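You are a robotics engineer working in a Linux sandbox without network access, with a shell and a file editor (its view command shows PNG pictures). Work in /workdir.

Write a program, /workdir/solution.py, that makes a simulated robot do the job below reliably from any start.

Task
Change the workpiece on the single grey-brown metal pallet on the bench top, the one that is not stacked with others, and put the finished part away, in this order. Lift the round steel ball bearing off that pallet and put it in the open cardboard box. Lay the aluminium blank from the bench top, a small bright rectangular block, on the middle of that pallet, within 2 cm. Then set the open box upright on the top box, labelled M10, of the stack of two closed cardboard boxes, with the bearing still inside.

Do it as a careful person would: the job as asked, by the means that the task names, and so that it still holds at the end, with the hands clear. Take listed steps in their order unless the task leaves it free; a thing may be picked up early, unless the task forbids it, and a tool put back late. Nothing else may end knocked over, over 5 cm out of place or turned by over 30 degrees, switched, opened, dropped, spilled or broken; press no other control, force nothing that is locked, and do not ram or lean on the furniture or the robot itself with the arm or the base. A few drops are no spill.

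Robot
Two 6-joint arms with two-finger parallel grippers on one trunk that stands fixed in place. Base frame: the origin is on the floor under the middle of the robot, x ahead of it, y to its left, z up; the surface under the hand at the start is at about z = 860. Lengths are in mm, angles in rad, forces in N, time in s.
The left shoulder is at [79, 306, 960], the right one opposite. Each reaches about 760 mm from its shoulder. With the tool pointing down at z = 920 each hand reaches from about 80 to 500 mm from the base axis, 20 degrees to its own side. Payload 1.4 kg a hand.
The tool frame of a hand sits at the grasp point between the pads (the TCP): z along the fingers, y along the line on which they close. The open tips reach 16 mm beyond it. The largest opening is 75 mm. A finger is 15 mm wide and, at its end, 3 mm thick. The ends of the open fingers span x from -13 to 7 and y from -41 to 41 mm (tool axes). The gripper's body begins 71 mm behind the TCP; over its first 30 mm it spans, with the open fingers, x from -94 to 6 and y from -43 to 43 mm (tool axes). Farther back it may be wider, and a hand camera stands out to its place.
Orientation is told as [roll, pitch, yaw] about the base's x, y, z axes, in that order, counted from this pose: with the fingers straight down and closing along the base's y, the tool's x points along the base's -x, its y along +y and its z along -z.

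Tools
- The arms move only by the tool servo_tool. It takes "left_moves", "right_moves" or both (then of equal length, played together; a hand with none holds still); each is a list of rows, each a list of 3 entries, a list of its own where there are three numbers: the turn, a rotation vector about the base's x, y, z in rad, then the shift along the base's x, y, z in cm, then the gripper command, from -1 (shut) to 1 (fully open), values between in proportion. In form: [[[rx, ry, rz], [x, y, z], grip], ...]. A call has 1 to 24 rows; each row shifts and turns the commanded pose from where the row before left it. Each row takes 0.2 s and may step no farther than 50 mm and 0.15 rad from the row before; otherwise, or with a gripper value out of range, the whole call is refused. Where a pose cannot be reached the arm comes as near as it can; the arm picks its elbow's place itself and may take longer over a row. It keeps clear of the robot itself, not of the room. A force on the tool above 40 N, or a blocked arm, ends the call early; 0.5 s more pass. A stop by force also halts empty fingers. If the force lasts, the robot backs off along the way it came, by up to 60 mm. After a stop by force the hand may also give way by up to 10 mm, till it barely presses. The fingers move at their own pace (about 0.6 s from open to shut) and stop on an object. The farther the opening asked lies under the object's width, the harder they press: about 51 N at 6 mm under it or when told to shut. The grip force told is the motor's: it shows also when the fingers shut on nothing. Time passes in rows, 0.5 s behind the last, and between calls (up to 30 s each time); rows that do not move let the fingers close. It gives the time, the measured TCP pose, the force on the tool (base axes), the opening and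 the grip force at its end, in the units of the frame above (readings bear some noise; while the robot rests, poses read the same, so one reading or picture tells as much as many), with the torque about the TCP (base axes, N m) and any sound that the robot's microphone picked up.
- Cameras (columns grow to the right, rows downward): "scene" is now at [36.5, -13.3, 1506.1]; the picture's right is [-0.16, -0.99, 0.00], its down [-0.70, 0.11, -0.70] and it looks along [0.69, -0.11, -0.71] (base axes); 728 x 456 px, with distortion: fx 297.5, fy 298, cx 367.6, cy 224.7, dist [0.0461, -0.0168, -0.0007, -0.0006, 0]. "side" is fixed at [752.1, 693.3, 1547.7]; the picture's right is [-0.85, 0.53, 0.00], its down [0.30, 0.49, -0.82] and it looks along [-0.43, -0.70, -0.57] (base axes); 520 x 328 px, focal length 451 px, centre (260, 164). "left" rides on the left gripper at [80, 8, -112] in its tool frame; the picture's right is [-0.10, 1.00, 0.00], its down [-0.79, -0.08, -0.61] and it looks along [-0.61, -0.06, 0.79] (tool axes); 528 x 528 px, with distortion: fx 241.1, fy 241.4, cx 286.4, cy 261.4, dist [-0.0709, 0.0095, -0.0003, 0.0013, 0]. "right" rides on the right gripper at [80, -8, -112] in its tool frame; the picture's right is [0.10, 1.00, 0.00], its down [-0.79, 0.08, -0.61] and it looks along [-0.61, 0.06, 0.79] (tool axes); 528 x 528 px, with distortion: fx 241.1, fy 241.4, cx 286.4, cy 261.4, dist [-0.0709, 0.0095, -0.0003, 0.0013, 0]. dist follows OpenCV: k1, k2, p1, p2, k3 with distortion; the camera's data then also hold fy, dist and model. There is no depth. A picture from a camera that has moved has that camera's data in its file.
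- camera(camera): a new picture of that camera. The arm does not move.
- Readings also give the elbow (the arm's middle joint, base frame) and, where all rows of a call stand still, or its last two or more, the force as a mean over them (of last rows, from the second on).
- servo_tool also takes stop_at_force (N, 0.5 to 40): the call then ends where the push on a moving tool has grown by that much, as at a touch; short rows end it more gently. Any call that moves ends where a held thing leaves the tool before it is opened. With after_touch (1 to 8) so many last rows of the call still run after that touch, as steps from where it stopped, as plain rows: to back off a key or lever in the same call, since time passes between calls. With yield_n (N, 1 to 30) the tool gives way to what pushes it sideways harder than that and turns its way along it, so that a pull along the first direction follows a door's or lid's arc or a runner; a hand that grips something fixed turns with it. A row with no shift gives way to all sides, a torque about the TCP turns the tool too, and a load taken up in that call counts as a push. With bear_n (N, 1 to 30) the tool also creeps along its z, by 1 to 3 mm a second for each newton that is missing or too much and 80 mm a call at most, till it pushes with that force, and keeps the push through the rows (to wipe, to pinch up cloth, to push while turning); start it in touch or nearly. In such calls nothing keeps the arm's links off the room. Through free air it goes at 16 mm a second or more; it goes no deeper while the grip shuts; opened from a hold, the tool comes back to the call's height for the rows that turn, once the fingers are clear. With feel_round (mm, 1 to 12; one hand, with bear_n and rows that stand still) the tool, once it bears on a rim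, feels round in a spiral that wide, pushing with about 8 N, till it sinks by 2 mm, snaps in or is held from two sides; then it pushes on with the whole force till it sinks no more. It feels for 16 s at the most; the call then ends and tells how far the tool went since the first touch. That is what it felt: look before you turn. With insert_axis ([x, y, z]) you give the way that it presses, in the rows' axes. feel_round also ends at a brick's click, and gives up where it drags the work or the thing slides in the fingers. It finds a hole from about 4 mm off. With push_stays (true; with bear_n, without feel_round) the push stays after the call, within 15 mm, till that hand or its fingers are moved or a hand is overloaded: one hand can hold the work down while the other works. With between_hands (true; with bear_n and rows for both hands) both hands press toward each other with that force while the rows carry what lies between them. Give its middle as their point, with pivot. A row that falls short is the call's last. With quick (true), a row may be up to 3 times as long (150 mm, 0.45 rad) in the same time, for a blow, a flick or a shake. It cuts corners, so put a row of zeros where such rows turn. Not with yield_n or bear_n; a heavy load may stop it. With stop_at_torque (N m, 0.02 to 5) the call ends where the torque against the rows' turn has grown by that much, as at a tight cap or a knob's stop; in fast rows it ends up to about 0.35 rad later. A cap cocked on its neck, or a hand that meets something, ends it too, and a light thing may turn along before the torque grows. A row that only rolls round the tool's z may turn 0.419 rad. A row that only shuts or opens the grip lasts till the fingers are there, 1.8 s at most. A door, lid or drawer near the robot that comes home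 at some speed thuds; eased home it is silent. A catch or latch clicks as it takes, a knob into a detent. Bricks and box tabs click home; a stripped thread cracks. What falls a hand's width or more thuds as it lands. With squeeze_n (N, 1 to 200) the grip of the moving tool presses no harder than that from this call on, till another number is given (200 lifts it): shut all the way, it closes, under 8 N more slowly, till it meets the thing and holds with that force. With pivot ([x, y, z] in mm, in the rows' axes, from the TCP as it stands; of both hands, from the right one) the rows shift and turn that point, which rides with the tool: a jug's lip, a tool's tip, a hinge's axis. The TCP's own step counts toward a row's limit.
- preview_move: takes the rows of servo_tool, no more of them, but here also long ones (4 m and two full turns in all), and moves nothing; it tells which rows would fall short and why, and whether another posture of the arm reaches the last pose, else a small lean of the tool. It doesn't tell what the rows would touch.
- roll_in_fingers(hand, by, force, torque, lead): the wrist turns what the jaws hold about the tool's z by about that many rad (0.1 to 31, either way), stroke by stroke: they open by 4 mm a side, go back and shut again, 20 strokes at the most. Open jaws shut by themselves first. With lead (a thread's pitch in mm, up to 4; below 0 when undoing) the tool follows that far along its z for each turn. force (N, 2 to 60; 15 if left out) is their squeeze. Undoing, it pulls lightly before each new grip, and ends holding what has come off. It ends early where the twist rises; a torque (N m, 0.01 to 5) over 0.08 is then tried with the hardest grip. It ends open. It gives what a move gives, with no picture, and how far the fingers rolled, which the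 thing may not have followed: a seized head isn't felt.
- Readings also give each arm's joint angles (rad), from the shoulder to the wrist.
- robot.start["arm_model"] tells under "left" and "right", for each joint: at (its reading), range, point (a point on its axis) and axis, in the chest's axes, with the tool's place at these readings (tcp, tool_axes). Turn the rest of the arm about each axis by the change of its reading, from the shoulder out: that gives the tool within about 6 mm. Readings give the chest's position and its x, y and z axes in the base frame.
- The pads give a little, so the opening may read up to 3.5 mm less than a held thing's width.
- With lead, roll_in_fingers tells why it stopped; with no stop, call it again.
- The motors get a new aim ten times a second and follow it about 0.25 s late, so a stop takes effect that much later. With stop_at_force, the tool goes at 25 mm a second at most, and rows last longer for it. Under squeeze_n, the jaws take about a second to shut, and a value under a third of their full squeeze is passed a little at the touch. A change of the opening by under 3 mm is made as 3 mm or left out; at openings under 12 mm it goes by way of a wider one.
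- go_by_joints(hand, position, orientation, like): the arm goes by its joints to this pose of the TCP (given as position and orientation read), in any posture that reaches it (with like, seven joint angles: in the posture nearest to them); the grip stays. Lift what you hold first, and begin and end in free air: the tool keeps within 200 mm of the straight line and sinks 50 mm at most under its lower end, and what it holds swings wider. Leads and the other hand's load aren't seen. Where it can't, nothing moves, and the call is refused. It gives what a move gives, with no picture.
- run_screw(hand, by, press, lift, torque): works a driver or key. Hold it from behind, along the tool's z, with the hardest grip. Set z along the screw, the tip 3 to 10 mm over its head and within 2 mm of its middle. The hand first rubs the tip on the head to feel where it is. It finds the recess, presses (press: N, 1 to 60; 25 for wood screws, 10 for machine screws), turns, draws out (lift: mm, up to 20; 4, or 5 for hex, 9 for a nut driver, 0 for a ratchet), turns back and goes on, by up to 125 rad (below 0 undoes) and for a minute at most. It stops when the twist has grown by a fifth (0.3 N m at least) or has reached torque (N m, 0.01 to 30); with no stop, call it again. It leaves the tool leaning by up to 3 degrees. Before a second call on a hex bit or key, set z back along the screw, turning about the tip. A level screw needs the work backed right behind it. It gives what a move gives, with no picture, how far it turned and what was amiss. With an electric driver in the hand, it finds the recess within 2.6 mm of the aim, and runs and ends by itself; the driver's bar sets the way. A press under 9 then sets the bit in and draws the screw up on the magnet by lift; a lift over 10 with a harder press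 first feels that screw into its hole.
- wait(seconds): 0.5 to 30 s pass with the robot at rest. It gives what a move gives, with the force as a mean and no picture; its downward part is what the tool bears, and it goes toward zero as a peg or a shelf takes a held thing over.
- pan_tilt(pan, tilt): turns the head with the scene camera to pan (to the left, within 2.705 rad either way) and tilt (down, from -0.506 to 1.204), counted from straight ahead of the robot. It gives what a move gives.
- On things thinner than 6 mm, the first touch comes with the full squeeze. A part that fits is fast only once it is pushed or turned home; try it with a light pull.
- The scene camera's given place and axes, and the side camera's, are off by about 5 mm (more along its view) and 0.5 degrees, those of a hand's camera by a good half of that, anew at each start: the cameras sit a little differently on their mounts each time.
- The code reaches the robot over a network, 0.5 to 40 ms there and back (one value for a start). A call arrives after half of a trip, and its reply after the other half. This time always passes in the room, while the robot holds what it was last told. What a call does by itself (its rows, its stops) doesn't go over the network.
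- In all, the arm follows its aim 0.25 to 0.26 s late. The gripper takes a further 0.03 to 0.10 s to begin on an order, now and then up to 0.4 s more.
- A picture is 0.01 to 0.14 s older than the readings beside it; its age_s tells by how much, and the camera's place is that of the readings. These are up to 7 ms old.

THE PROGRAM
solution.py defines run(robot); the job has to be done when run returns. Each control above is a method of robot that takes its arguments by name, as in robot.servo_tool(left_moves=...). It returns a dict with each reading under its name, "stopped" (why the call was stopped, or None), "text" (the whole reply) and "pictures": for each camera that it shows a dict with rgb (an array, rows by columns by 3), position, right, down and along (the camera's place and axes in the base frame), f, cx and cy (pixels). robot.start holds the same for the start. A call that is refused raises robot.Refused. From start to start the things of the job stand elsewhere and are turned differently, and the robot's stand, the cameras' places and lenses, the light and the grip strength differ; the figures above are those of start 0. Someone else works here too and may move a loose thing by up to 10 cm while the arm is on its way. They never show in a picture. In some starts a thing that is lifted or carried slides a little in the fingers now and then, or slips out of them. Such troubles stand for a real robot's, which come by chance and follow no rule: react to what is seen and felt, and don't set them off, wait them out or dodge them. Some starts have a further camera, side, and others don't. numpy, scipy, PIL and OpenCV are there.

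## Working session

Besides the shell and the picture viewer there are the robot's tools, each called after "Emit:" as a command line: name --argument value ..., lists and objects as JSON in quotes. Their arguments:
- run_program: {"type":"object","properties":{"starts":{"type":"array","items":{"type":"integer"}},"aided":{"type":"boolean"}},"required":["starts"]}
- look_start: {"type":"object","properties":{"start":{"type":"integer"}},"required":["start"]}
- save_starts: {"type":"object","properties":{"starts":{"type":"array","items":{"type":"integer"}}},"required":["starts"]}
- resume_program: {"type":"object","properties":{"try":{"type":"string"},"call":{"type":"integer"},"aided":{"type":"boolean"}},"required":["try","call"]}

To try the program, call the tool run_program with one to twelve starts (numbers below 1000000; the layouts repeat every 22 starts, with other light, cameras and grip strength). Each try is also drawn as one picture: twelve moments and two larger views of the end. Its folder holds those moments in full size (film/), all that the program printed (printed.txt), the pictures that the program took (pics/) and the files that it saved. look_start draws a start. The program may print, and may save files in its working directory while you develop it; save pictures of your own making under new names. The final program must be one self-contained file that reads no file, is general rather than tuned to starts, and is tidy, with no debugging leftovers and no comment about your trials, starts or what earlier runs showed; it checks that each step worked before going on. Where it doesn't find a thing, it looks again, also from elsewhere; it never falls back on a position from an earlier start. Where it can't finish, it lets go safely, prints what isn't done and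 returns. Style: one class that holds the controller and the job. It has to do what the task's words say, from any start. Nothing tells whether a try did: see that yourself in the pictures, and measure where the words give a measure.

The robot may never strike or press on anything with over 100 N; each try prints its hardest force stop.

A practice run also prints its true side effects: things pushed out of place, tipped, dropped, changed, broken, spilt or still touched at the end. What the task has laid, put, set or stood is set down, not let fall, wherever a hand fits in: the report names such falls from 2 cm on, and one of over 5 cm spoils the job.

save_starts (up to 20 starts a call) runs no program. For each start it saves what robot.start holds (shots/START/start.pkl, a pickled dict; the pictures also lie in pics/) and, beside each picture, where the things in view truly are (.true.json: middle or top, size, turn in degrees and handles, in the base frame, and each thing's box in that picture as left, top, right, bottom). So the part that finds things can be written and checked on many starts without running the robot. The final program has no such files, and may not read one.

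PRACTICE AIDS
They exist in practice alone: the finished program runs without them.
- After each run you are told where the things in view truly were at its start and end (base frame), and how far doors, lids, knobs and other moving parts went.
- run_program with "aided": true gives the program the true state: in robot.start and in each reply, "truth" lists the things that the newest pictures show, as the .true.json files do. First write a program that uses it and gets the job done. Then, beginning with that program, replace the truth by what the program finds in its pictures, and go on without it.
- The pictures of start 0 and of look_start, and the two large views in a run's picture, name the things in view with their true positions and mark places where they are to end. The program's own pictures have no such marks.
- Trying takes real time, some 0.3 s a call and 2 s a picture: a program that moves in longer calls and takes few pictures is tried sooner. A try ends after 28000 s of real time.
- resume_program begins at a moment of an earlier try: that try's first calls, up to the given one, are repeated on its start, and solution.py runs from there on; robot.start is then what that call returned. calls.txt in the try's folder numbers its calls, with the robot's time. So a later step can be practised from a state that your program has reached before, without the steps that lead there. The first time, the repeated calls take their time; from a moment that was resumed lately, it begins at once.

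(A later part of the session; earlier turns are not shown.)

Emit:
run_program --starts '[44,45,46,47,49,51,53,54,56,61,62,63]' --aided true

```text
start 44: the program ran to its end; ended at 214 s after 140 calls; force stops 0; side effects: none; picture: runs/015_start44/film.png
truly, at the start (base frame, mm): ball bearing middle [470.0, -320.0, 899.0], turned 0.0 degrees; packing box middle [544.0, -12.0, 900.0], turned -27.0 degrees; aluminium blank middle [365.0, -88.0, 870.0], turned -3.0 degrees; pallet middle [461.0, -320.0, 876.0], turned 0.0 degrees; stud box middle [480.0, 220.0, 965.0], turned 0.0 degrees; left bench drawer middle [483.0, 453.0, 711.0], slid to 0.0 (shut 0.0, open 380.0); stud box middle [480.0, 220.0, 895.0], turned 90.0 degrees; sanding block middle [630.0, 580.0, 875.0], turned -80.0 degrees; dowel pin middle [620.0, -355.0, 895.0], turned 0.0 degrees; middle bench drawer middle [483.0, -100.0, 711.0], slid to 0.0 (shut 0.0, open 380.0); dowel pin middle [620.0, -400.0, 895.0], turned 0.0 degrees; dowel block middle [620.0, -400.0, 875.0], turned -90.0 degrees; dowel pin middle [650.0, -300.0, 887.0], turned 0.0 degrees; steel plate middle [655.0, 720.0, 870.0], turned 0.0 degrees; marker start button middle [782.0, 530.0, 900.0], slid to -0.0 (shut 0.0, open 4.0); right bench drawer middle [483.0, -653.0, 711.0], slid to 0.0 (shut 0.0, open 380.0)
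truly, at the end (base frame, mm): ball bearing middle [479.0, 215.0, 1011.0], turned 81.0 degrees; packing box middle [476.0, 219.0, 1040.0], turned 1.0 degrees; aluminium blank middle [470.0, -321.0, 902.0], turned -4.0 degrees; pallet middle [461.0, -320.0, 876.0], turned 0.0 degrees; stud box middle [480.0, 220.0, 965.0], turned 0.0 degrees; stud box middle [480.0, 220.0, 895.0], turned 90.0 degrees
truly, parts that move: left bench drawer slides from 0 (shut) to 380 (open) mm: 0 at the start, 0 to 0 on the way, 0 at the end; middle bench drawer slides from 0 (shut) to 380 (open) mm: 0 at the start, 0 to 0 on the way, 0 at the end; marker start button slides from 0 (shut) to 4 (open) mm: -0 at the start, -0 to -0 on the way, -0 at the end; right bench drawer slides from 0 (shut) to 380 (open) mm: 0 at the start, 0 to 0 on the way, 0 at the end; heater switch turns from 0 (shut) to 90 (open) degrees: 0 at the start, 0 to 0 on the way, 0 at the end; cell stop button slides from 0 (shut) to 6 (open) mm: 0 at the start, 0 to 0 on the way, 0 at the end; gauge lifting handle slides from 0 (shut) to 42 (open) mm: -0 at the start, -0 to -0 on the way, -0 at the end
Setback: own fault
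The job is done.

start 45: the program ran to its end; ended at 1645 s after 525 calls; force stops 0; side effects: blank was dropped, not set down; aluminium blank was let fall 10 cm into its place; picture: runs/015_start45/film.png
truly, at the start (base frame, mm): ball bearing middle [520.0, -220.0, 899.0], turned 0.0 degrees; packing box middle [571.0, 32.0, 900.0], turned -19.0 degrees; aluminium blank middle [391.0, 69.0, 870.0], turned 51.0 degrees; pallet middle [511.0, -220.0, 876.0], turned 0.0 degrees; stud box middle [530.0, 320.0, 965.0], turned 0.0 degrees; stud box middle [530.0, 320.0, 895.0], turned 90.0 degrees; dowel pin middle [670.0, -300.0, 895.0], turned 0.0 degrees; dowel block middle [670.0, -300.0, 875.0], turned -90.0 degrees; dowel pin middle [670.0, -255.0, 895.0], turned 0.0 degrees; right bench drawer middle [533.0, -553.0, 711.0], slid to 0.0 (shut 0.0, open 380.0); left bench drawer middle [533.0, 553.0, 711.0], slid to 0.0 (shut 0.0, open 380.0); dowel pin middle [700.0, -200.0, 887.0], turned 0.0 degrees; middle bench drawer middle [533.0, 0.0, 711.0], slid to 0.0 (shut 0.0, open 380.0); job card middle [690.0, -530.0, 860.0], turned -90.0 degrees
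truly, at the end (base frame, mm): ball bearing middle [545.0, 11.0, 871.0], turned 9.0 degrees; packing box middle [547.0, 11.0, 900.0], turned -90.0 degrees; aluminium blank middle [480.0, -142.0, 912.0], turned -2.0 degrees; pallet middle [511.0, -220.0, 876.0], turned 0.0 degrees; stud box middle [530.0, 320.0, 965.0], turned 0.0 degrees; stud box middle [530.0, 320.0, 895.0], turned 90.0 degrees
truly, parts that move: right bench drawer slides from 0 (shut) to 380 (open) mm: 0 at the start, 0 to 0 on the way, 0 at the end; left bench drawer slides from 0 (shut) to 380 (open) mm: 0 at the start, 0 to 0 on the way, 0 at the end; middle bench drawer slides from 0 (shut) to 380 (open) mm: 0 at the start, 0 to 0 on the way, 0 at the end; heater switch turns from 0 (shut) to 90 (open) degrees: 0 at the start, 0 to 0 on the way, 0 at the end; bench scale tare button slides from 0 (shut) to 2 (open) mm: -0 at the start, -0 to -0 on the way, -0 at the end
Setback: the bearing isn't where it was
Setback: own fault
Cannot find the blank
Cannot find the blank
Setback: the blank cannot be reached
Setback: the blank cannot be reached
Setback: the blank cannot be reached
Setback: the blank cannot be reached
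Setback: the blank cannot be reached
Setback: the blank cannot be reached
Setback: the blank cannot be reached
Setback: the blank cannot be reached
Setback: the blank cannot be reached
Setback: the blank cannot be reached
Setback: the blank cannot be reached
Setback: the blank cannot be reached
Setback: the blank cannot be reached
Setback: the blank cannot be reached
Setback: the blank cannot be reached
Not done: blank onto the pallet, box onto the stack

start 46: the program ran to its end; ended at 305 s after 216 calls; force stops 0; side effects: none; picture: runs/015_start46/film.png
truly, at the start (base frame, mm): ball bearing middle [520.0, -220.0, 899.0], turned 0.0 degrees; packing box middle [590.0, 64.0, 900.0], turned 98.0 degrees; aluminium blank middle [390.0, -43.0, 870.0], turned 43.0 degrees; pallet middle [511.0, -220.0, 876.0], turned 0.0 degrees; stud box middle [530.0, 320.0, 965.0], turned 0.0 degrees; stud box middle [530.0, 320.0, 895.0], turned 90.0 degrees; dowel pin middle [670.0, -300.0, 895.0], turned 0.0 degrees; dowel block middle [670.0, -300.0, 875.0], turned -90.0 degrees; dowel pin middle [670.0, -255.0, 895.0], turned 0.0 degrees; left bench drawer middle [533.0, 553.0, 711.0], slid to 0.0 (shut 0.0, open 380.0); right bench drawer middle [533.0, -553.0, 711.0], slid to 0.0 (shut 0.0, open 380.0); dowel pin middle [700.0, -200.0, 887.0], turned 0.0 degrees; middle bench drawer middle [533.0, 0.0, 711.0], slid to 0.0 (shut 0.0, open 380.0)
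truly, at the end (base frame, mm): ball bearing middle [527.0, 321.0, 1011.0], turned 77.0 degrees; packing box middle [528.0, 321.0, 1040.0], turned 180.0 degrees; aluminium blank middle [519.0, -221.0, 902.0], turned 10.0 degrees; pallet middle [511.0, -220.0, 876.0], turned 0.0 degrees; stud box middle [530.0, 320.0, 965.0], turned 0.0 degrees; stud box middle [530.0, 320.0, 895.0], turned 90.0 degrees
truly, parts that move: left bench drawer slides from 0 (shut) to 380 (open) mm: 0 at the start, 0 to 0 on the way, 0 at the end; right bench drawer slides from 0 (shut) to 380 (open) mm: 0 at the start, 0 to 0 on the way, 0 at the end; middle bench drawer slides from 0 (shut) to 380 (open) mm: 0 at the start, 0 to 0 on the way, 0 at the end; heater switch turns from 0 (shut) to 90 (open) degrees: 0 at the start, 0 to 0 on the way, 0 at the end; gauge lifting handle slides from 0 (shut) to 42 (open) mm: -0 at the start, -0 to -0 on the way, -0 at the end
Setback: own fault
The job is done.

start 47: the program ran to its end; ended at 289 s after 201 calls; force stops 0; side effects: none; picture: runs/015_start47/film.png
truly, at the start (base frame, mm): ball bearing middle [520.0, -270.0, 899.0], turned 0.0 degrees; packing box middle [578.0, 11.0, 900.0], turned 97.0 degrees; aluminium blank middle [406.0, -45.0, 870.0], turned -75.0 degrees; pallet middle [511.0, -270.0, 876.0], turned 0.0 degrees; stud box middle [530.0, 270.0, 965.0], turned 0.0 degrees; stud box middle [530.0, 270.0, 895.0], turned 90.0 degrees; left bench drawer middle [533.0, 503.0, 711.0], slid to 0.0 (shut 0.0, open 380.0); dowel pin middle [670.0, -305.0, 895.0], turned 0.0 degrees; dowel pin middle [670.0, -350.0, 895.0], turned 0.0 degrees; dowel block middle [670.0, -350.0, 875.0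], turned -90.0 degrees; middle bench drawer middle [533.0, -50.0, 711.0], slid to 0.0 (shut 0.0, open 380.0); dowel pin middle [700.0, -250.0, 887.0], turned 0.0 degrees; right bench drawer middle [533.0, -603.0, 711.0], slid to 0.0 (shut 0.0, open 380.0)
truly, at the end (base frame, mm): ball bearing middle [531.0, 272.0, 1011.0], turned 102.0 degrees; packing box middle [531.0, 272.0, 1040.0], turned -180.0 degrees; aluminium blank middle [522.0, -271.0, 902.0], turned 4.0 degrees; pallet middle [511.0, -270.0, 876.0], turned 0.0 degrees; stud box middle [530.0, 270.0, 965.0], turned 0.0 degrees; stud box middle [530.0, 270.0, 895.0], turned 90.0 degrees
truly, parts that move: left bench drawer slides from 0 (shut) to 380 (open) mm: 0 at the start, 0 to 0 on the way, 0 at the end; middle bench drawer slides from 0 (shut) to 380 (open) mm: 0 at the start, 0 to 0 on the way, 0 at the end; right bench drawer slides from 0 (shut) to 380 (open) mm: 0 at the start, 0 to 0 on the way, 0 at the end; heater switch turns from 0 (shut) to 90 (open) degrees: 0 at the start, 0 to 0 on the way, 0 at the end; bench scale tare button slides from 0 (shut) to 2 (open) mm: -0 at the start, -0 to -0 on the way, -0 at the end; gauge lifting handle slides from 0 (shut) to 42 (open) mm: -0 at the start, -0 to -0 on the way, -0 at the end
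Setback: the right hand was stopped: stopped in row 2 (right hand): the held thing left the tool; the commanded pose is now the measured one
Setback: own fault
The job is done.

start 49: the program ran to its end; ended at 1031 s after 360 calls; force stops 0; side effects: aluminium blank was let fall 4 cm into its place; picture: runs/015_start49/film.png
truly, at the start (base frame, mm): ball bearing middle [470.0, -320.0, 899.0], turned 0.0 degrees; packing box middle [561.0, -24.0, 900.0], turned -60.0 degrees; aluminium blank middle [336.0, -161.0, 870.0], turned 124.0 degrees; pallet middle [461.0, -320.0, 876.0], turned 0.0 degrees; stud box middle [480.0, 220.0, 965.0], turned 0.0 degrees; left bench drawer middle [483.0, 453.0, 711.0], slid to 0.0 (shut 0.0, open 380.0); stud box middle [480.0, 220.0, 895.0], turned 90.0 degrees; sanding block middle [630.0, 580.0, 875.0], turned -80.0 degrees; dowel pin middle [620.0, -355.0, 895.0], turned 0.0 degrees; middle bench drawer middle [483.0, -100.0, 711.0], slid to 0.0 (shut 0.0, open 380.0); dowel pin middle [620.0, -400.0, 895.0], turned 0.0 degrees; dowel block middle [620.0, -400.0, 875.0], turned -90.0 degrees; dowel pin middle [650.0, -300.0, 887.0], turned 0.0 degrees; steel plate middle [655.0, 720.0, 870.0], turned 0.0 degrees; marker start button middle [782.0, 530.0, 900.0], slid to -0.0 (shut 0.0, open 4.0); right bench drawer middle [483.0, -653.0, 711.0], slid to 0.0 (shut 0.0, open 380.0)
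truly, at the end (base frame, mm): ball bearing middle [557.0, -23.0, 871.0], turned 25.0 degrees; packing box middle [561.0, -24.0, 900.0], turned -60.0 degrees; aluminium blank middle [447.0, -181.0, 880.0], turned -176.0 degrees; pallet middle [461.0, -320.0, 876.0], turned 0.0 degrees; stud box middle [480.0, 220.0, 965.0], turned 0.0 degrees; stud box middle [480.0, 220.0, 895.0], turned 90.0 degrees
truly, parts that move: left bench drawer slides from 0 (shut) to 380 (open) mm: 0 at the start, 0 to 0 on the way, 0 at the end; middle bench drawer slides from 0 (shut) to 380 (open) mm: 0 at the start, 0 to 0 on the way, 0 at the end; marker start button slides from 0 (shut) to 4 (open) mm: -0 at the start, -0 to -0 on the way, -0 at the end; right bench drawer slides from 0 (shut) to 380 (open) mm: 0 at the start, 0 to 0 on the way, 0 at the end; heater switch turns from 0 (shut) to 90 (open) degrees: 0 at the start, 0 to 0 on the way, 0 at the end; cell stop button slides from 0 (shut) to 6 (open) mm: 0 at the start, 0 to 0 on the way, 0 at the end
Setback: own fault
Setback: the right hand doesn't see the blank
Setback: the right hand doesn't see the blank
Setback: the right hand doesn't see the blank
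Setback: the right hand doesn't see the blank
Setback: the right hand doesn't see the blank
Setback: the right hand doesn't see the blank
Setback: the right hand doesn't see the blank
Setback: the right hand doesn't see the blank
Setback: the right hand doesn't see the blank
Setback: the right hand doesn't see the blank
Setback: the right hand doesn't see the blank
Setback: the right hand doesn't see the blank
Setback: the right hand doesn't see the blank
Setback: the right hand doesn't see the blank
Setback: the right hand doesn't see the blank
Setback: the right hand doesn't see the blank
Setback: the right hand doesn't see the blank
Not done: blank onto the pallet, box onto the stack

start 51: the program ran to its end; ended at 373 s after 275 calls; force stops 0; side effects: none; picture: runs/015_start51/film.png
truly, at the start (base frame, mm): ball bearing middle [520.0, -220.0, 899.0], turned 0.0 degrees; packing box middle [576.0, -6.0, 900.0], turned -176.0 degrees; aluminium blank middle [394.0, -58.0, 870.0], turned 19.0 degrees; pallet middle [511.0, -220.0, 876.0], turned 0.0 degrees; stud box middle [530.0, 320.0, 965.0], turned 0.0 degrees; stud box middle [530.0, 320.0, 895.0], turned 90.0 degrees; dowel pin middle [670.0, -300.0, 895.0], turned 0.0 degrees; dowel block middle [670.0, -300.0, 875.0], turned -90.0 degrees; dowel pin middle [670.0, -255.0, 895.0], turned 0.0 degrees; right bench drawer middle [533.0, -553.0, 711.0], slid to 0.0 (shut 0.0, open 380.0); left bench drawer middle [533.0, 553.0, 711.0], slid to 0.0 (shut 0.0, open 380.0); dowel pin middle [700.0, -200.0, 887.0], turned 0.0 degrees; middle bench drawer middle [533.0, 0.0, 711.0], slid to 0.0 (shut 0.0, open 380.0); job card middle [690.0, -530.0, 860.0], turned -90.0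 degrees
truly, at the end (base frame, mm): ball bearing middle [532.0, 322.0, 1011.0], turned 85.0 degrees; packing box middle [530.0, 323.0, 1040.0], turned 180.0 degrees; aluminium blank middle [522.0, -221.0, 902.0], turned 99.0 degrees; pallet middle [511.0, -220.0, 876.0], turned 0.0 degrees; stud box middle [530.0, 320.0, 965.0], turned 0.0 degrees; stud box middle [530.0, 320.0, 895.0], turned 90.0 degrees
truly, parts that move: right bench drawer slides from 0 (shut) to 380 (open) mm: 0 at the start, 0 to 0 on the way, 0 at the end; left bench drawer slides from 0 (shut) to 380 (open) mm: 0 at the start, 0 to 0 on the way, 0 at the end; middle bench drawer slides from 0 (shut) to 380 (open) mm: 0 at the start, 0 to 0 on the way, 0 at the end; heater switch turns from 0 (shut) to 90 (open) degrees: 0 at the start, 0 to 0 on the way, 0 at the end; gauge lifting handle slides from 0 (shut) to 42 (open) mm: -0 at the start, -0 to -0 on the way, -0 at the end
Setback: the right hand was stopped: stopped in row 8 (right hand): the held thing left the tool; the commanded pose is now the measured one
Setback: own fault
Setback: the right hand was stopped: stopped in row 11 (right hand): the held thing left the tool; the commanded pose is now the measured one
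The job is done.

start 53: the program ran to its end; ended at 253 s after 181 calls; force stops 0; side effects: none; picture: runs/015_start53/film.png
truly, at the start (base frame, mm): ball bearing middle [470.0, -270.0, 899.0], turned 0.0 degrees; packing box middle [617.0, -11.0, 900.0], turned 15.0 degrees; aluminium blank middle [357.0, -110.0, 870.0], turned -73.0 degrees; pallet middle [461.0, -270.0, 876.0], turned 0.0 degrees; stud box middle [480.0, 270.0, 965.0], turned 0.0 degrees; dowel pin middle [620.0, -305.0, 895.0], turned 0.0 degrees; dowel pin middle [620.0, -350.0, 895.0], turned 0.0 degrees; dowel block middle [620.0, -350.0, 875.0], turned -90.0 degrees; stud box middle [480.0, 270.0, 895.0], turned 90.0 degrees; dowel pin middle [650.0, -250.0, 887.0], turned 0.0 degrees; middle bench drawer middle [483.0, -50.0, 711.0], slid to 0.0 (shut 0.0, open 380.0); right bench drawer middle [483.0, -603.0, 711.0], slid to 0.0 (shut 0.0, open 380.0); left bench drawer middle [483.0, 503.0, 711.0], slid to 0.0 (shut 0.0, open 380.0); job card middle [640.0, -580.0, 860.0], turned -90.0 degrees; oil pad tin middle [750.0, -340.0, 869.0], turned -90.0 degrees
truly, at the end (base frame, mm): ball bearing middle [480.0, 272.0, 1011.0], turned 72.0 degrees; packing box middle [479.0, 272.0, 1040.0], turned 0.0 degrees; aluminium blank middle [469.0, -270.0, 902.0], turned -177.0 degrees; pallet middle [461.0, -270.0, 876.0], turned 0.0 degrees; stud box middle [480.0, 270.0, 965.0], turned 0.0 degrees; stud box middle [480.0, 270.0, 895.0], turned 90.0 degrees
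truly, parts that move: middle bench drawer slides from 0 (shut) to 380 (open) mm: 0 at the start, 0 to 0 on the way, 0 at the end; right bench drawer slides from 0 (shut) to 380 (open) mm: 0 at the start, 0 to 0 on the way, 0 at the end; left bench drawer slides from 0 (shut) to 380 (open) mm: 0 at the start, 0 to 0 on the way, 0 at the end; heater switch turns from 0 (shut) to 90 (open) degrees: 0 at the start, 0 to 0 on the way, 0 at the end; cell stop button slides from 0 (shut) to 6 (open) mm: 0 at the start, 0 to 0 on the way, 0 at the end; gauge lifting handle slides from 0 (shut) to 42 (open) mm: -0 at the start, -0 to -0 on the way, -0 at the end; reset button slides from 0 (shut) to 4 (open) mm: -0 at the start, -0 to -0 on the way, -0 at the end
Setback: own fault
The job is done.

start 54: the program ran to its end; ended at 293 s after 205 calls; force stops 0; side effects: none; picture: runs/015_start54/film.png
truly, at the start (base frame, mm): ball bearing middle [520.0, -220.0, 899.0], turned 0.0 degrees; packing box middle [557.0, 81.0, 900.0], turned 91.0 degrees; aluminium blank middle [386.0, -66.0, 870.0], turned -7.0 degrees; pallet middle [511.0, -220.0, 876.0], turned 0.0 degrees; stud box middle [530.0, 320.0, 965.0], turned 0.0 degrees; stud box middle [530.0, 320.0, 895.0], turned 90.0 degrees; dowel pin middle [670.0, -300.0, 895.0], turned 0.0 degrees; dowel block middle [670.0, -300.0, 875.0], turned -90.0 degrees; dowel pin middle [670.0, -255.0, 895.0], turned 0.0 degrees; right bench drawer middle [533.0, -553.0, 711.0], slid to 0.0 (shut 0.0, open 380.0); left bench drawer middle [533.0, 553.0, 711.0], slid to 0.0 (shut 0.0, open 380.0); dowel pin middle [700.0, -200.0, 887.0], turned 0.0 degrees; middle bench drawer middle [533.0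, 0.0, 711.0], slid to 0.0 (shut 0.0, open 380.0); job card middle [690.0, -530.0, 860.0], turned -90.0 degrees
truly, at the end (base frame, mm): ball bearing middle [533.0, 324.0, 1011.0], turned 69.0 degrees; packing box middle [533.0, 324.0, 1040.0], turned -180.0 degrees; aluminium blank middle [520.0, -220.0, 902.0], turned -82.0 degrees; pallet middle [511.0, -220.0, 876.0], turned 0.0 degrees; stud box middle [530.0, 320.0, 965.0], turned 0.0 degrees; stud box middle [530.0, 320.0, 895.0], turned 90.0 degrees
truly, parts that move: right bench drawer slides from 0 (shut) to 380 (open) mm: 0 at the start, 0 to 0 on the way, 0 at the end; left bench drawer slides from 0 (shut) to 380 (open) mm: 0 at the start, 0 to 0 on the way, 0 at the end; middle bench drawer slides from 0 (shut) to 380 (open) mm: 0 at the start, 0 to 0 on the way, 0 at the end; heater switch turns from 0 (shut) to 90 (open) degrees: 0 at the start, 0 to 0 on the way, 0 at the end; gauge lifting handle slides from 0 (shut) to 42 (open) mm: -0 at the start, -0 to -0 on the way, -0 at the end
Setback: own fault
The job is done.

start 56: the program ran to its end; ended at 1173 s after 422 calls; force stops 0; side effects: none; picture: runs/015_start56/film.png
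truly, at the start (base frame, mm): ball bearing middle [470.0, -220.0, 899.0], turned 0.0 degrees; packing box middle [538.0, 18.0, 900.0], turned -23.0 degrees; aluminium blank middle [341.0, -55.0, 870.0], turned -84.0 degrees; pallet middle [461.0, -220.0, 876.0], turned 0.0 degrees; stud box middle [480.0, 320.0, 965.0], turned 0.0 degrees; stud box middle [480.0, 320.0, 895.0], turned 90.0 degrees; dowel pin middle [620.0, -300.0, 895.0], turned 0.0 degrees; dowel block middle [620.0, -300.0, 875.0], turned -90.0 degrees; dowel pin middle [620.0, -255.0, 895.0], turned 0.0 degrees; right bench drawer middle [483.0, -553.0, 711.0], slid to 0.0 (shut 0.0, open 380.0); dowel pin middle [650.0, -200.0, 887.0], turned 0.0 degrees; middle bench drawer middle [483.0, 0.0, 711.0], slid to 0.0 (shut 0.0, open 380.0); job card middle [640.0, -530.0, 860.0], turned -90.0 degrees; left bench drawer middle [483.0, 553.0, 711.0], slid to 0.0 (shut 0.0, open 380.0); oil pad tin middle [750.0, -290.0, 869.0], turned -90.0 degrees
truly, at the end (base frame, mm): ball bearing middle [540.0, 15.0, 871.0], turned 47.0 degrees; packing box middle [538.0, 18.0, 900.0], turned -23.0 degrees; aluminium blank middle [421.0, -60.0, 890.0], turned 48.0 degrees; pallet middle [461.0, -220.0, 876.0], turned 0.0 degrees; stud box middle [480.0, 320.0, 965.0], turned 0.0 degrees; stud box middle [480.0, 320.0, 895.0], turned 90.0 degrees
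truly, parts that move: right bench drawer slides from 0 (shut) to 380 (open) mm: 0 at the start, 0 to 0 on the way, 0 at the end; middle bench drawer slides from 0 (shut) to 380 (open) mm: 0 at the start, 0 to 0 on the way, 0 at the end; left bench drawer slides from 0 (shut) to 380 (open) mm: 0 at the start, 0 to 0 on the way, 0 at the end; heater switch turns from 0 (shut) to 90 (open) degrees: 0 at the start, 0 to 0 on the way, 0 at the end; cell stop button slides from 0 (shut) to 6 (open) mm: 0 at the start, 0 to 0 on the way, 0 at the end; bench scale tare button slides from 0 (shut) to 2 (open) mm: -0 at the start, -0 to -0 on the way, -0 at the end
Setback: the right hand was stopped: stopped in row 6 (right hand): the held thing left the tool; the commanded pose is now the measured one
Setback: the right hand was stopped: stopped in row 5 (right hand): the held thing left the tool; the commanded pose is now the measured one
Setback: own fault
Cannot find the blank
Cannot find the blank
Setback: the right hand doesn't see the blank
Setback: the right hand doesn't see the blank
Setback: the right hand doesn't see the blank
Setback: the right hand doesn't see the blank
Setback: the right hand doesn't see the blank
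Setback: the right hand doesn't see the blank
Setback: the right hand doesn't see the blank
Setback: the right hand doesn't see the blank
Setback: the right hand doesn't see the blank
Setback: the right hand doesn't see the blank
Setback: the right hand doesn't see the blank
Setback: the right hand doesn't see the blank
Setback: the right hand doesn't see the blank
Setback: the right hand doesn't see the blank
Setback: the right hand doesn't see the blank
Not done: blank onto the pallet, box onto the stack

start 61: the program ran to its end; ended at 297 s after 205 calls; force stops 0; side effects: none; picture: runs/015_start61/film.png
truly, at the start (base frame, mm): ball bearing middle [520.0, -220.0, 899.0], turned 0.0 degrees; packing box middle [658.0, 33.0, 900.0], turned 103.0 degrees; aluminium blank middle [379.0, 21.0, 870.0], turned -90.0 degrees; pallet middle [511.0, -220.0, 876.0], turned 0.0 degrees; stud box middle [530.0, 320.0, 965.0], turned 0.0 degrees; stud box middle [530.0, 320.0, 895.0], turned 90.0 degrees; dowel pin middle [670.0, -300.0, 895.0], turned 0.0 degrees; dowel block middle [670.0, -300.0, 875.0], turned -90.0 degrees; dowel pin middle [670.0, -255.0, 895.0], turned 0.0 degrees; right bench drawer middle [533.0, -553.0, 711.0], slid to 0.0 (shut 0.0, open 380.0); left bench drawer middle [533.0, 553.0, 711.0], slid to 0.0 (shut 0.0, open 380.0); dowel pin middle [700.0, -200.0, 887.0], turned 0.0 degrees; middle bench drawer middle [533.0, 0.0, 711.0], slid to 0.0 (shut 0.0, open 380.0); job card middle [690.0, -530.0, 860.0], turned -90.0 degrees
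truly, at the end (base frame, mm): ball bearing middle [533.0, 323.0, 1011.0], turned 94.0 degrees; packing box middle [533.0, 323.0, 1040.0], turned -180.0 degrees; aluminium blank middle [522.0, -220.0, 902.0], turned 9.0 degrees; pallet middle [511.0, -220.0, 876.0], turned 0.0 degrees; stud box middle [530.0, 320.0, 965.0], turned 0.0 degrees; stud box middle [530.0, 320.0, 895.0], turned 90.0 degrees
truly, parts that move: right bench drawer slides from 0 (shut) to 380 (open) mm: 0 at the start, 0 to 0 on the way, 0 at the end; left bench drawer slides from 0 (shut) to 380 (open) mm: 0 at the start, 0 to 0 on the way, 0 at the end; middle bench drawer slides from 0 (shut) to 380 (open) mm: 0 at the start, 0 to 0 on the way, 0 at the end; heater switch turns from 0 (shut) to 90 (open) degrees: 0 at the start, 0 to 0 on the way, 0 at the end; cell stop button slides from 0 (shut) to 6 (open) mm: 0 at the start, 0 to 0 on the way, 0 at the end; gauge lifting handle slides from 0 (shut) to 42 (open) mm: -0 at the start, -0 to -0 on the way, -0 at the end; reset button slides from 0 (shut) to 4 (open) mm: -0 at the start, -0 to -0 on the way, -0 at the end
Setback: own fault
Setback: the right hand was stopped: stopped in row 6 (right hand): the held thing left the tool; the commanded pose is now the measured one
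The job is done.

start 62: the program ran to its end; ended at 287 s after 196 calls; force stops 0; side effects: none; picture: runs/015_start62/film.png
truly, at the start (base frame, mm): ball bearing middle [520.0, -270.0, 899.0], turned 0.0 degrees; packing box middle [584.0, 21.0, 900.0], turned -20.0 degrees; aluminium blank middle [400.0, -82.0, 870.0], turned 84.0 degrees; pallet middle [511.0, -270.0, 876.0], turned 0.0 degrees; stud box middle [530.0, 270.0, 965.0], turned 0.0 degrees; stud box middle [530.0, 270.0, 895.0], turned 90.0 degrees; left bench drawer middle [533.0, 503.0, 711.0], slid to 0.0 (shut 0.0, open 380.0); dowel pin middle [670.0, -305.0, 895.0], turned 0.0 degrees; dowel pin middle [670.0, -350.0, 895.0], turned 0.0 degrees; dowel block middle [670.0, -350.0, 875.0], turned -90.0 degrees; middle bench drawer middle [533.0, -50.0, 711.0], slid to 0.0 (shut 0.0, open 380.0); dowel pin middle [700.0, -250.0, 887.0], turned 0.0 degrees; right bench drawer middle [533.0, -603.0, 711.0], slid to 0.0 (shut 0.0, open 380.0)
truly, at the end (base frame, mm): ball bearing middle [532.0, 319.0, 1011.0], turned 81.0 degrees; packing box middle [528.0, 269.0, 1040.0], turned 0.0 degrees; aluminium blank middle [526.0, -271.0, 902.0], turned -177.0 degrees; pallet middle [511.0, -270.0, 876.0], turned 0.0 degrees; stud box middle [530.0, 270.0, 965.0], turned 0.0 degrees; stud box middle [530.0, 270.0, 895.0], turned 90.0 degrees
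truly, parts that move: left bench drawer slides from 0 (shut) to 380 (open) mm: 0 at the start, 0 to 0 on the way, 0 at the end; middle bench drawer slides from 0 (shut) to 380 (open) mm: 0 at the start, 0 to 0 on the way, 0 at the end; right bench drawer slides from 0 (shut) to 380 (open) mm: 0 at the start, 0 to 0 on the way, 0 at the end; heater switch turns from 0 (shut) to 90 (open) degrees: 0 at the start, 0 to 0 on the way, 0 at the end; cell stop button slides from 0 (shut) to 6 (open) mm: 0 at the start, 0 to 0 on the way, 0 at the end; gauge lifting handle slides from 0 (shut) to 42 (open) mm: -0 at the start, -0 to -0 on the way, -0 at the end
Setback: own fault
Setback: the blank isn't where it was
The job is done.

start 63: the program ran to its end; ended at 636 s after 264 calls; force stops 0; side effects: aluminium blank was let fall 3 cm into its place; picture: runs/015_start63/film.png
truly, at the start (base frame, mm): ball bearing middle [470.0, -320.0, 899.0], turned 0.0 degrees; packing box middle [539.0, -44.0, 900.0], turned -139.0 degrees; aluminium blank middle [348.0, -92.0, 870.0], turned -82.0 degrees; pallet middle [461.0, -320.0, 876.0], turned 0.0 degrees; stud box middle [480.0, 220.0, 965.0], turned 0.0 degrees; left bench drawer middle [483.0, 453.0, 711.0], slid to 0.0 (shut 0.0, open 380.0); stud box middle [480.0, 220.0, 895.0], turned 90.0 degrees; sanding block middle [630.0, 580.0, 875.0], turned -80.0 degrees; dowel pin middle [620.0, -355.0, 895.0], turned 0.0 degrees; middle bench drawer middle [483.0, -100.0, 711.0], slid to 0.0 (shut 0.0, open 380.0); dowel pin middle [620.0, -400.0, 895.0], turned 0.0 degrees; dowel block middle [620.0, -400.0, 875.0], turned -90.0 degrees; dowel pin middle [650.0, -300.0, 887.0], turned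 0.0 degrees; steel plate middle [655.0, 720.0, 870.0], turned 0.0 degrees; marker start button middle [782.0, 530.0, 900.0], slid to -0.0 (shut 0.0, open 4.0); right bench drawer middle [483.0, -653.0, 711.0], slid to 0.0 (shut 0.0, open 380.0)
truly, at the end (base frame, mm): ball bearing middle [537.0, -47.0, 871.0], turned 45.0 degrees; packing box middle [537.0, -47.0, 900.0], turned 150.0 degrees; aluminium blank middle [405.0, -186.0, 885.0], turned -78.0 degrees; pallet middle [461.0, -320.0, 876.0], turned 0.0 degrees; stud box middle [480.0, 220.0, 965.0], turned 0.0 degrees; stud box middle [480.0, 220.0, 895.0], turned 90.0 degrees; dowel pin middle [620.0, -400.0, 895.0], turned 0.0 degrees; dowel pin middle [620.0, -355.0, 895.0], turned 0.0 degrees; dowel block middle [620.0, -400.0, 875.0], turned -90.0 degrees
truly, parts that move: left bench drawer slides from 0 (shut) to 380 (open) mm: 0 at the start, 0 to 0 on the way, 0 at the end; middle bench drawer slides from 0 (shut) to 380 (open) mm: 0 at the start, 0 to 0 on the way, 0 at the end; marker start button slides from 0 (shut) to 4 (open) mm: -0 at the start, -0 to -0 on the way, -0 at the end; right bench drawer slides from 0 (shut) to 380 (open) mm: 0 at the start, 0 to 0 on the way, 0 at the end; heater switch turns from 0 (shut) to 90 (open) degrees: 0 at the start, 0 to 0 on the way, 0 at the end; cell stop button slides from 0 (shut) to 6 (open) mm: 0 at the start, 0 to 0 on the way, 0 at the end; reset button slides from 0 (shut) to 4 (open) mm: -0 at the start, -0 to -0 on the way, -0 at the end
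Setback: own fault
Setback: the right hand doesn't see the blank
Setback: the right hand doesn't see the blank
Setback: the right hand doesn't see the blank
Setback: the right hand doesn't see the blank
Setback: the right hand doesn't see the blank
Setback: the right hand doesn't see the blank
Setback: the right hand doesn't see the blank
Setback: the right hand doesn't see the blank
Setback: the right hand doesn't see the blank
Setback: the right hand doesn't see the blank
Setback: the right hand doesn't see the blank
Setback: the right hand doesn't see the blank
Setback: the right hand doesn't see the blank
Setback: the right hand doesn't see the blank
Setback: the right hand doesn't see the blank
Setback: the right hand doesn't see the blank
Not done: blank onto the pallet, box onto the stack
```

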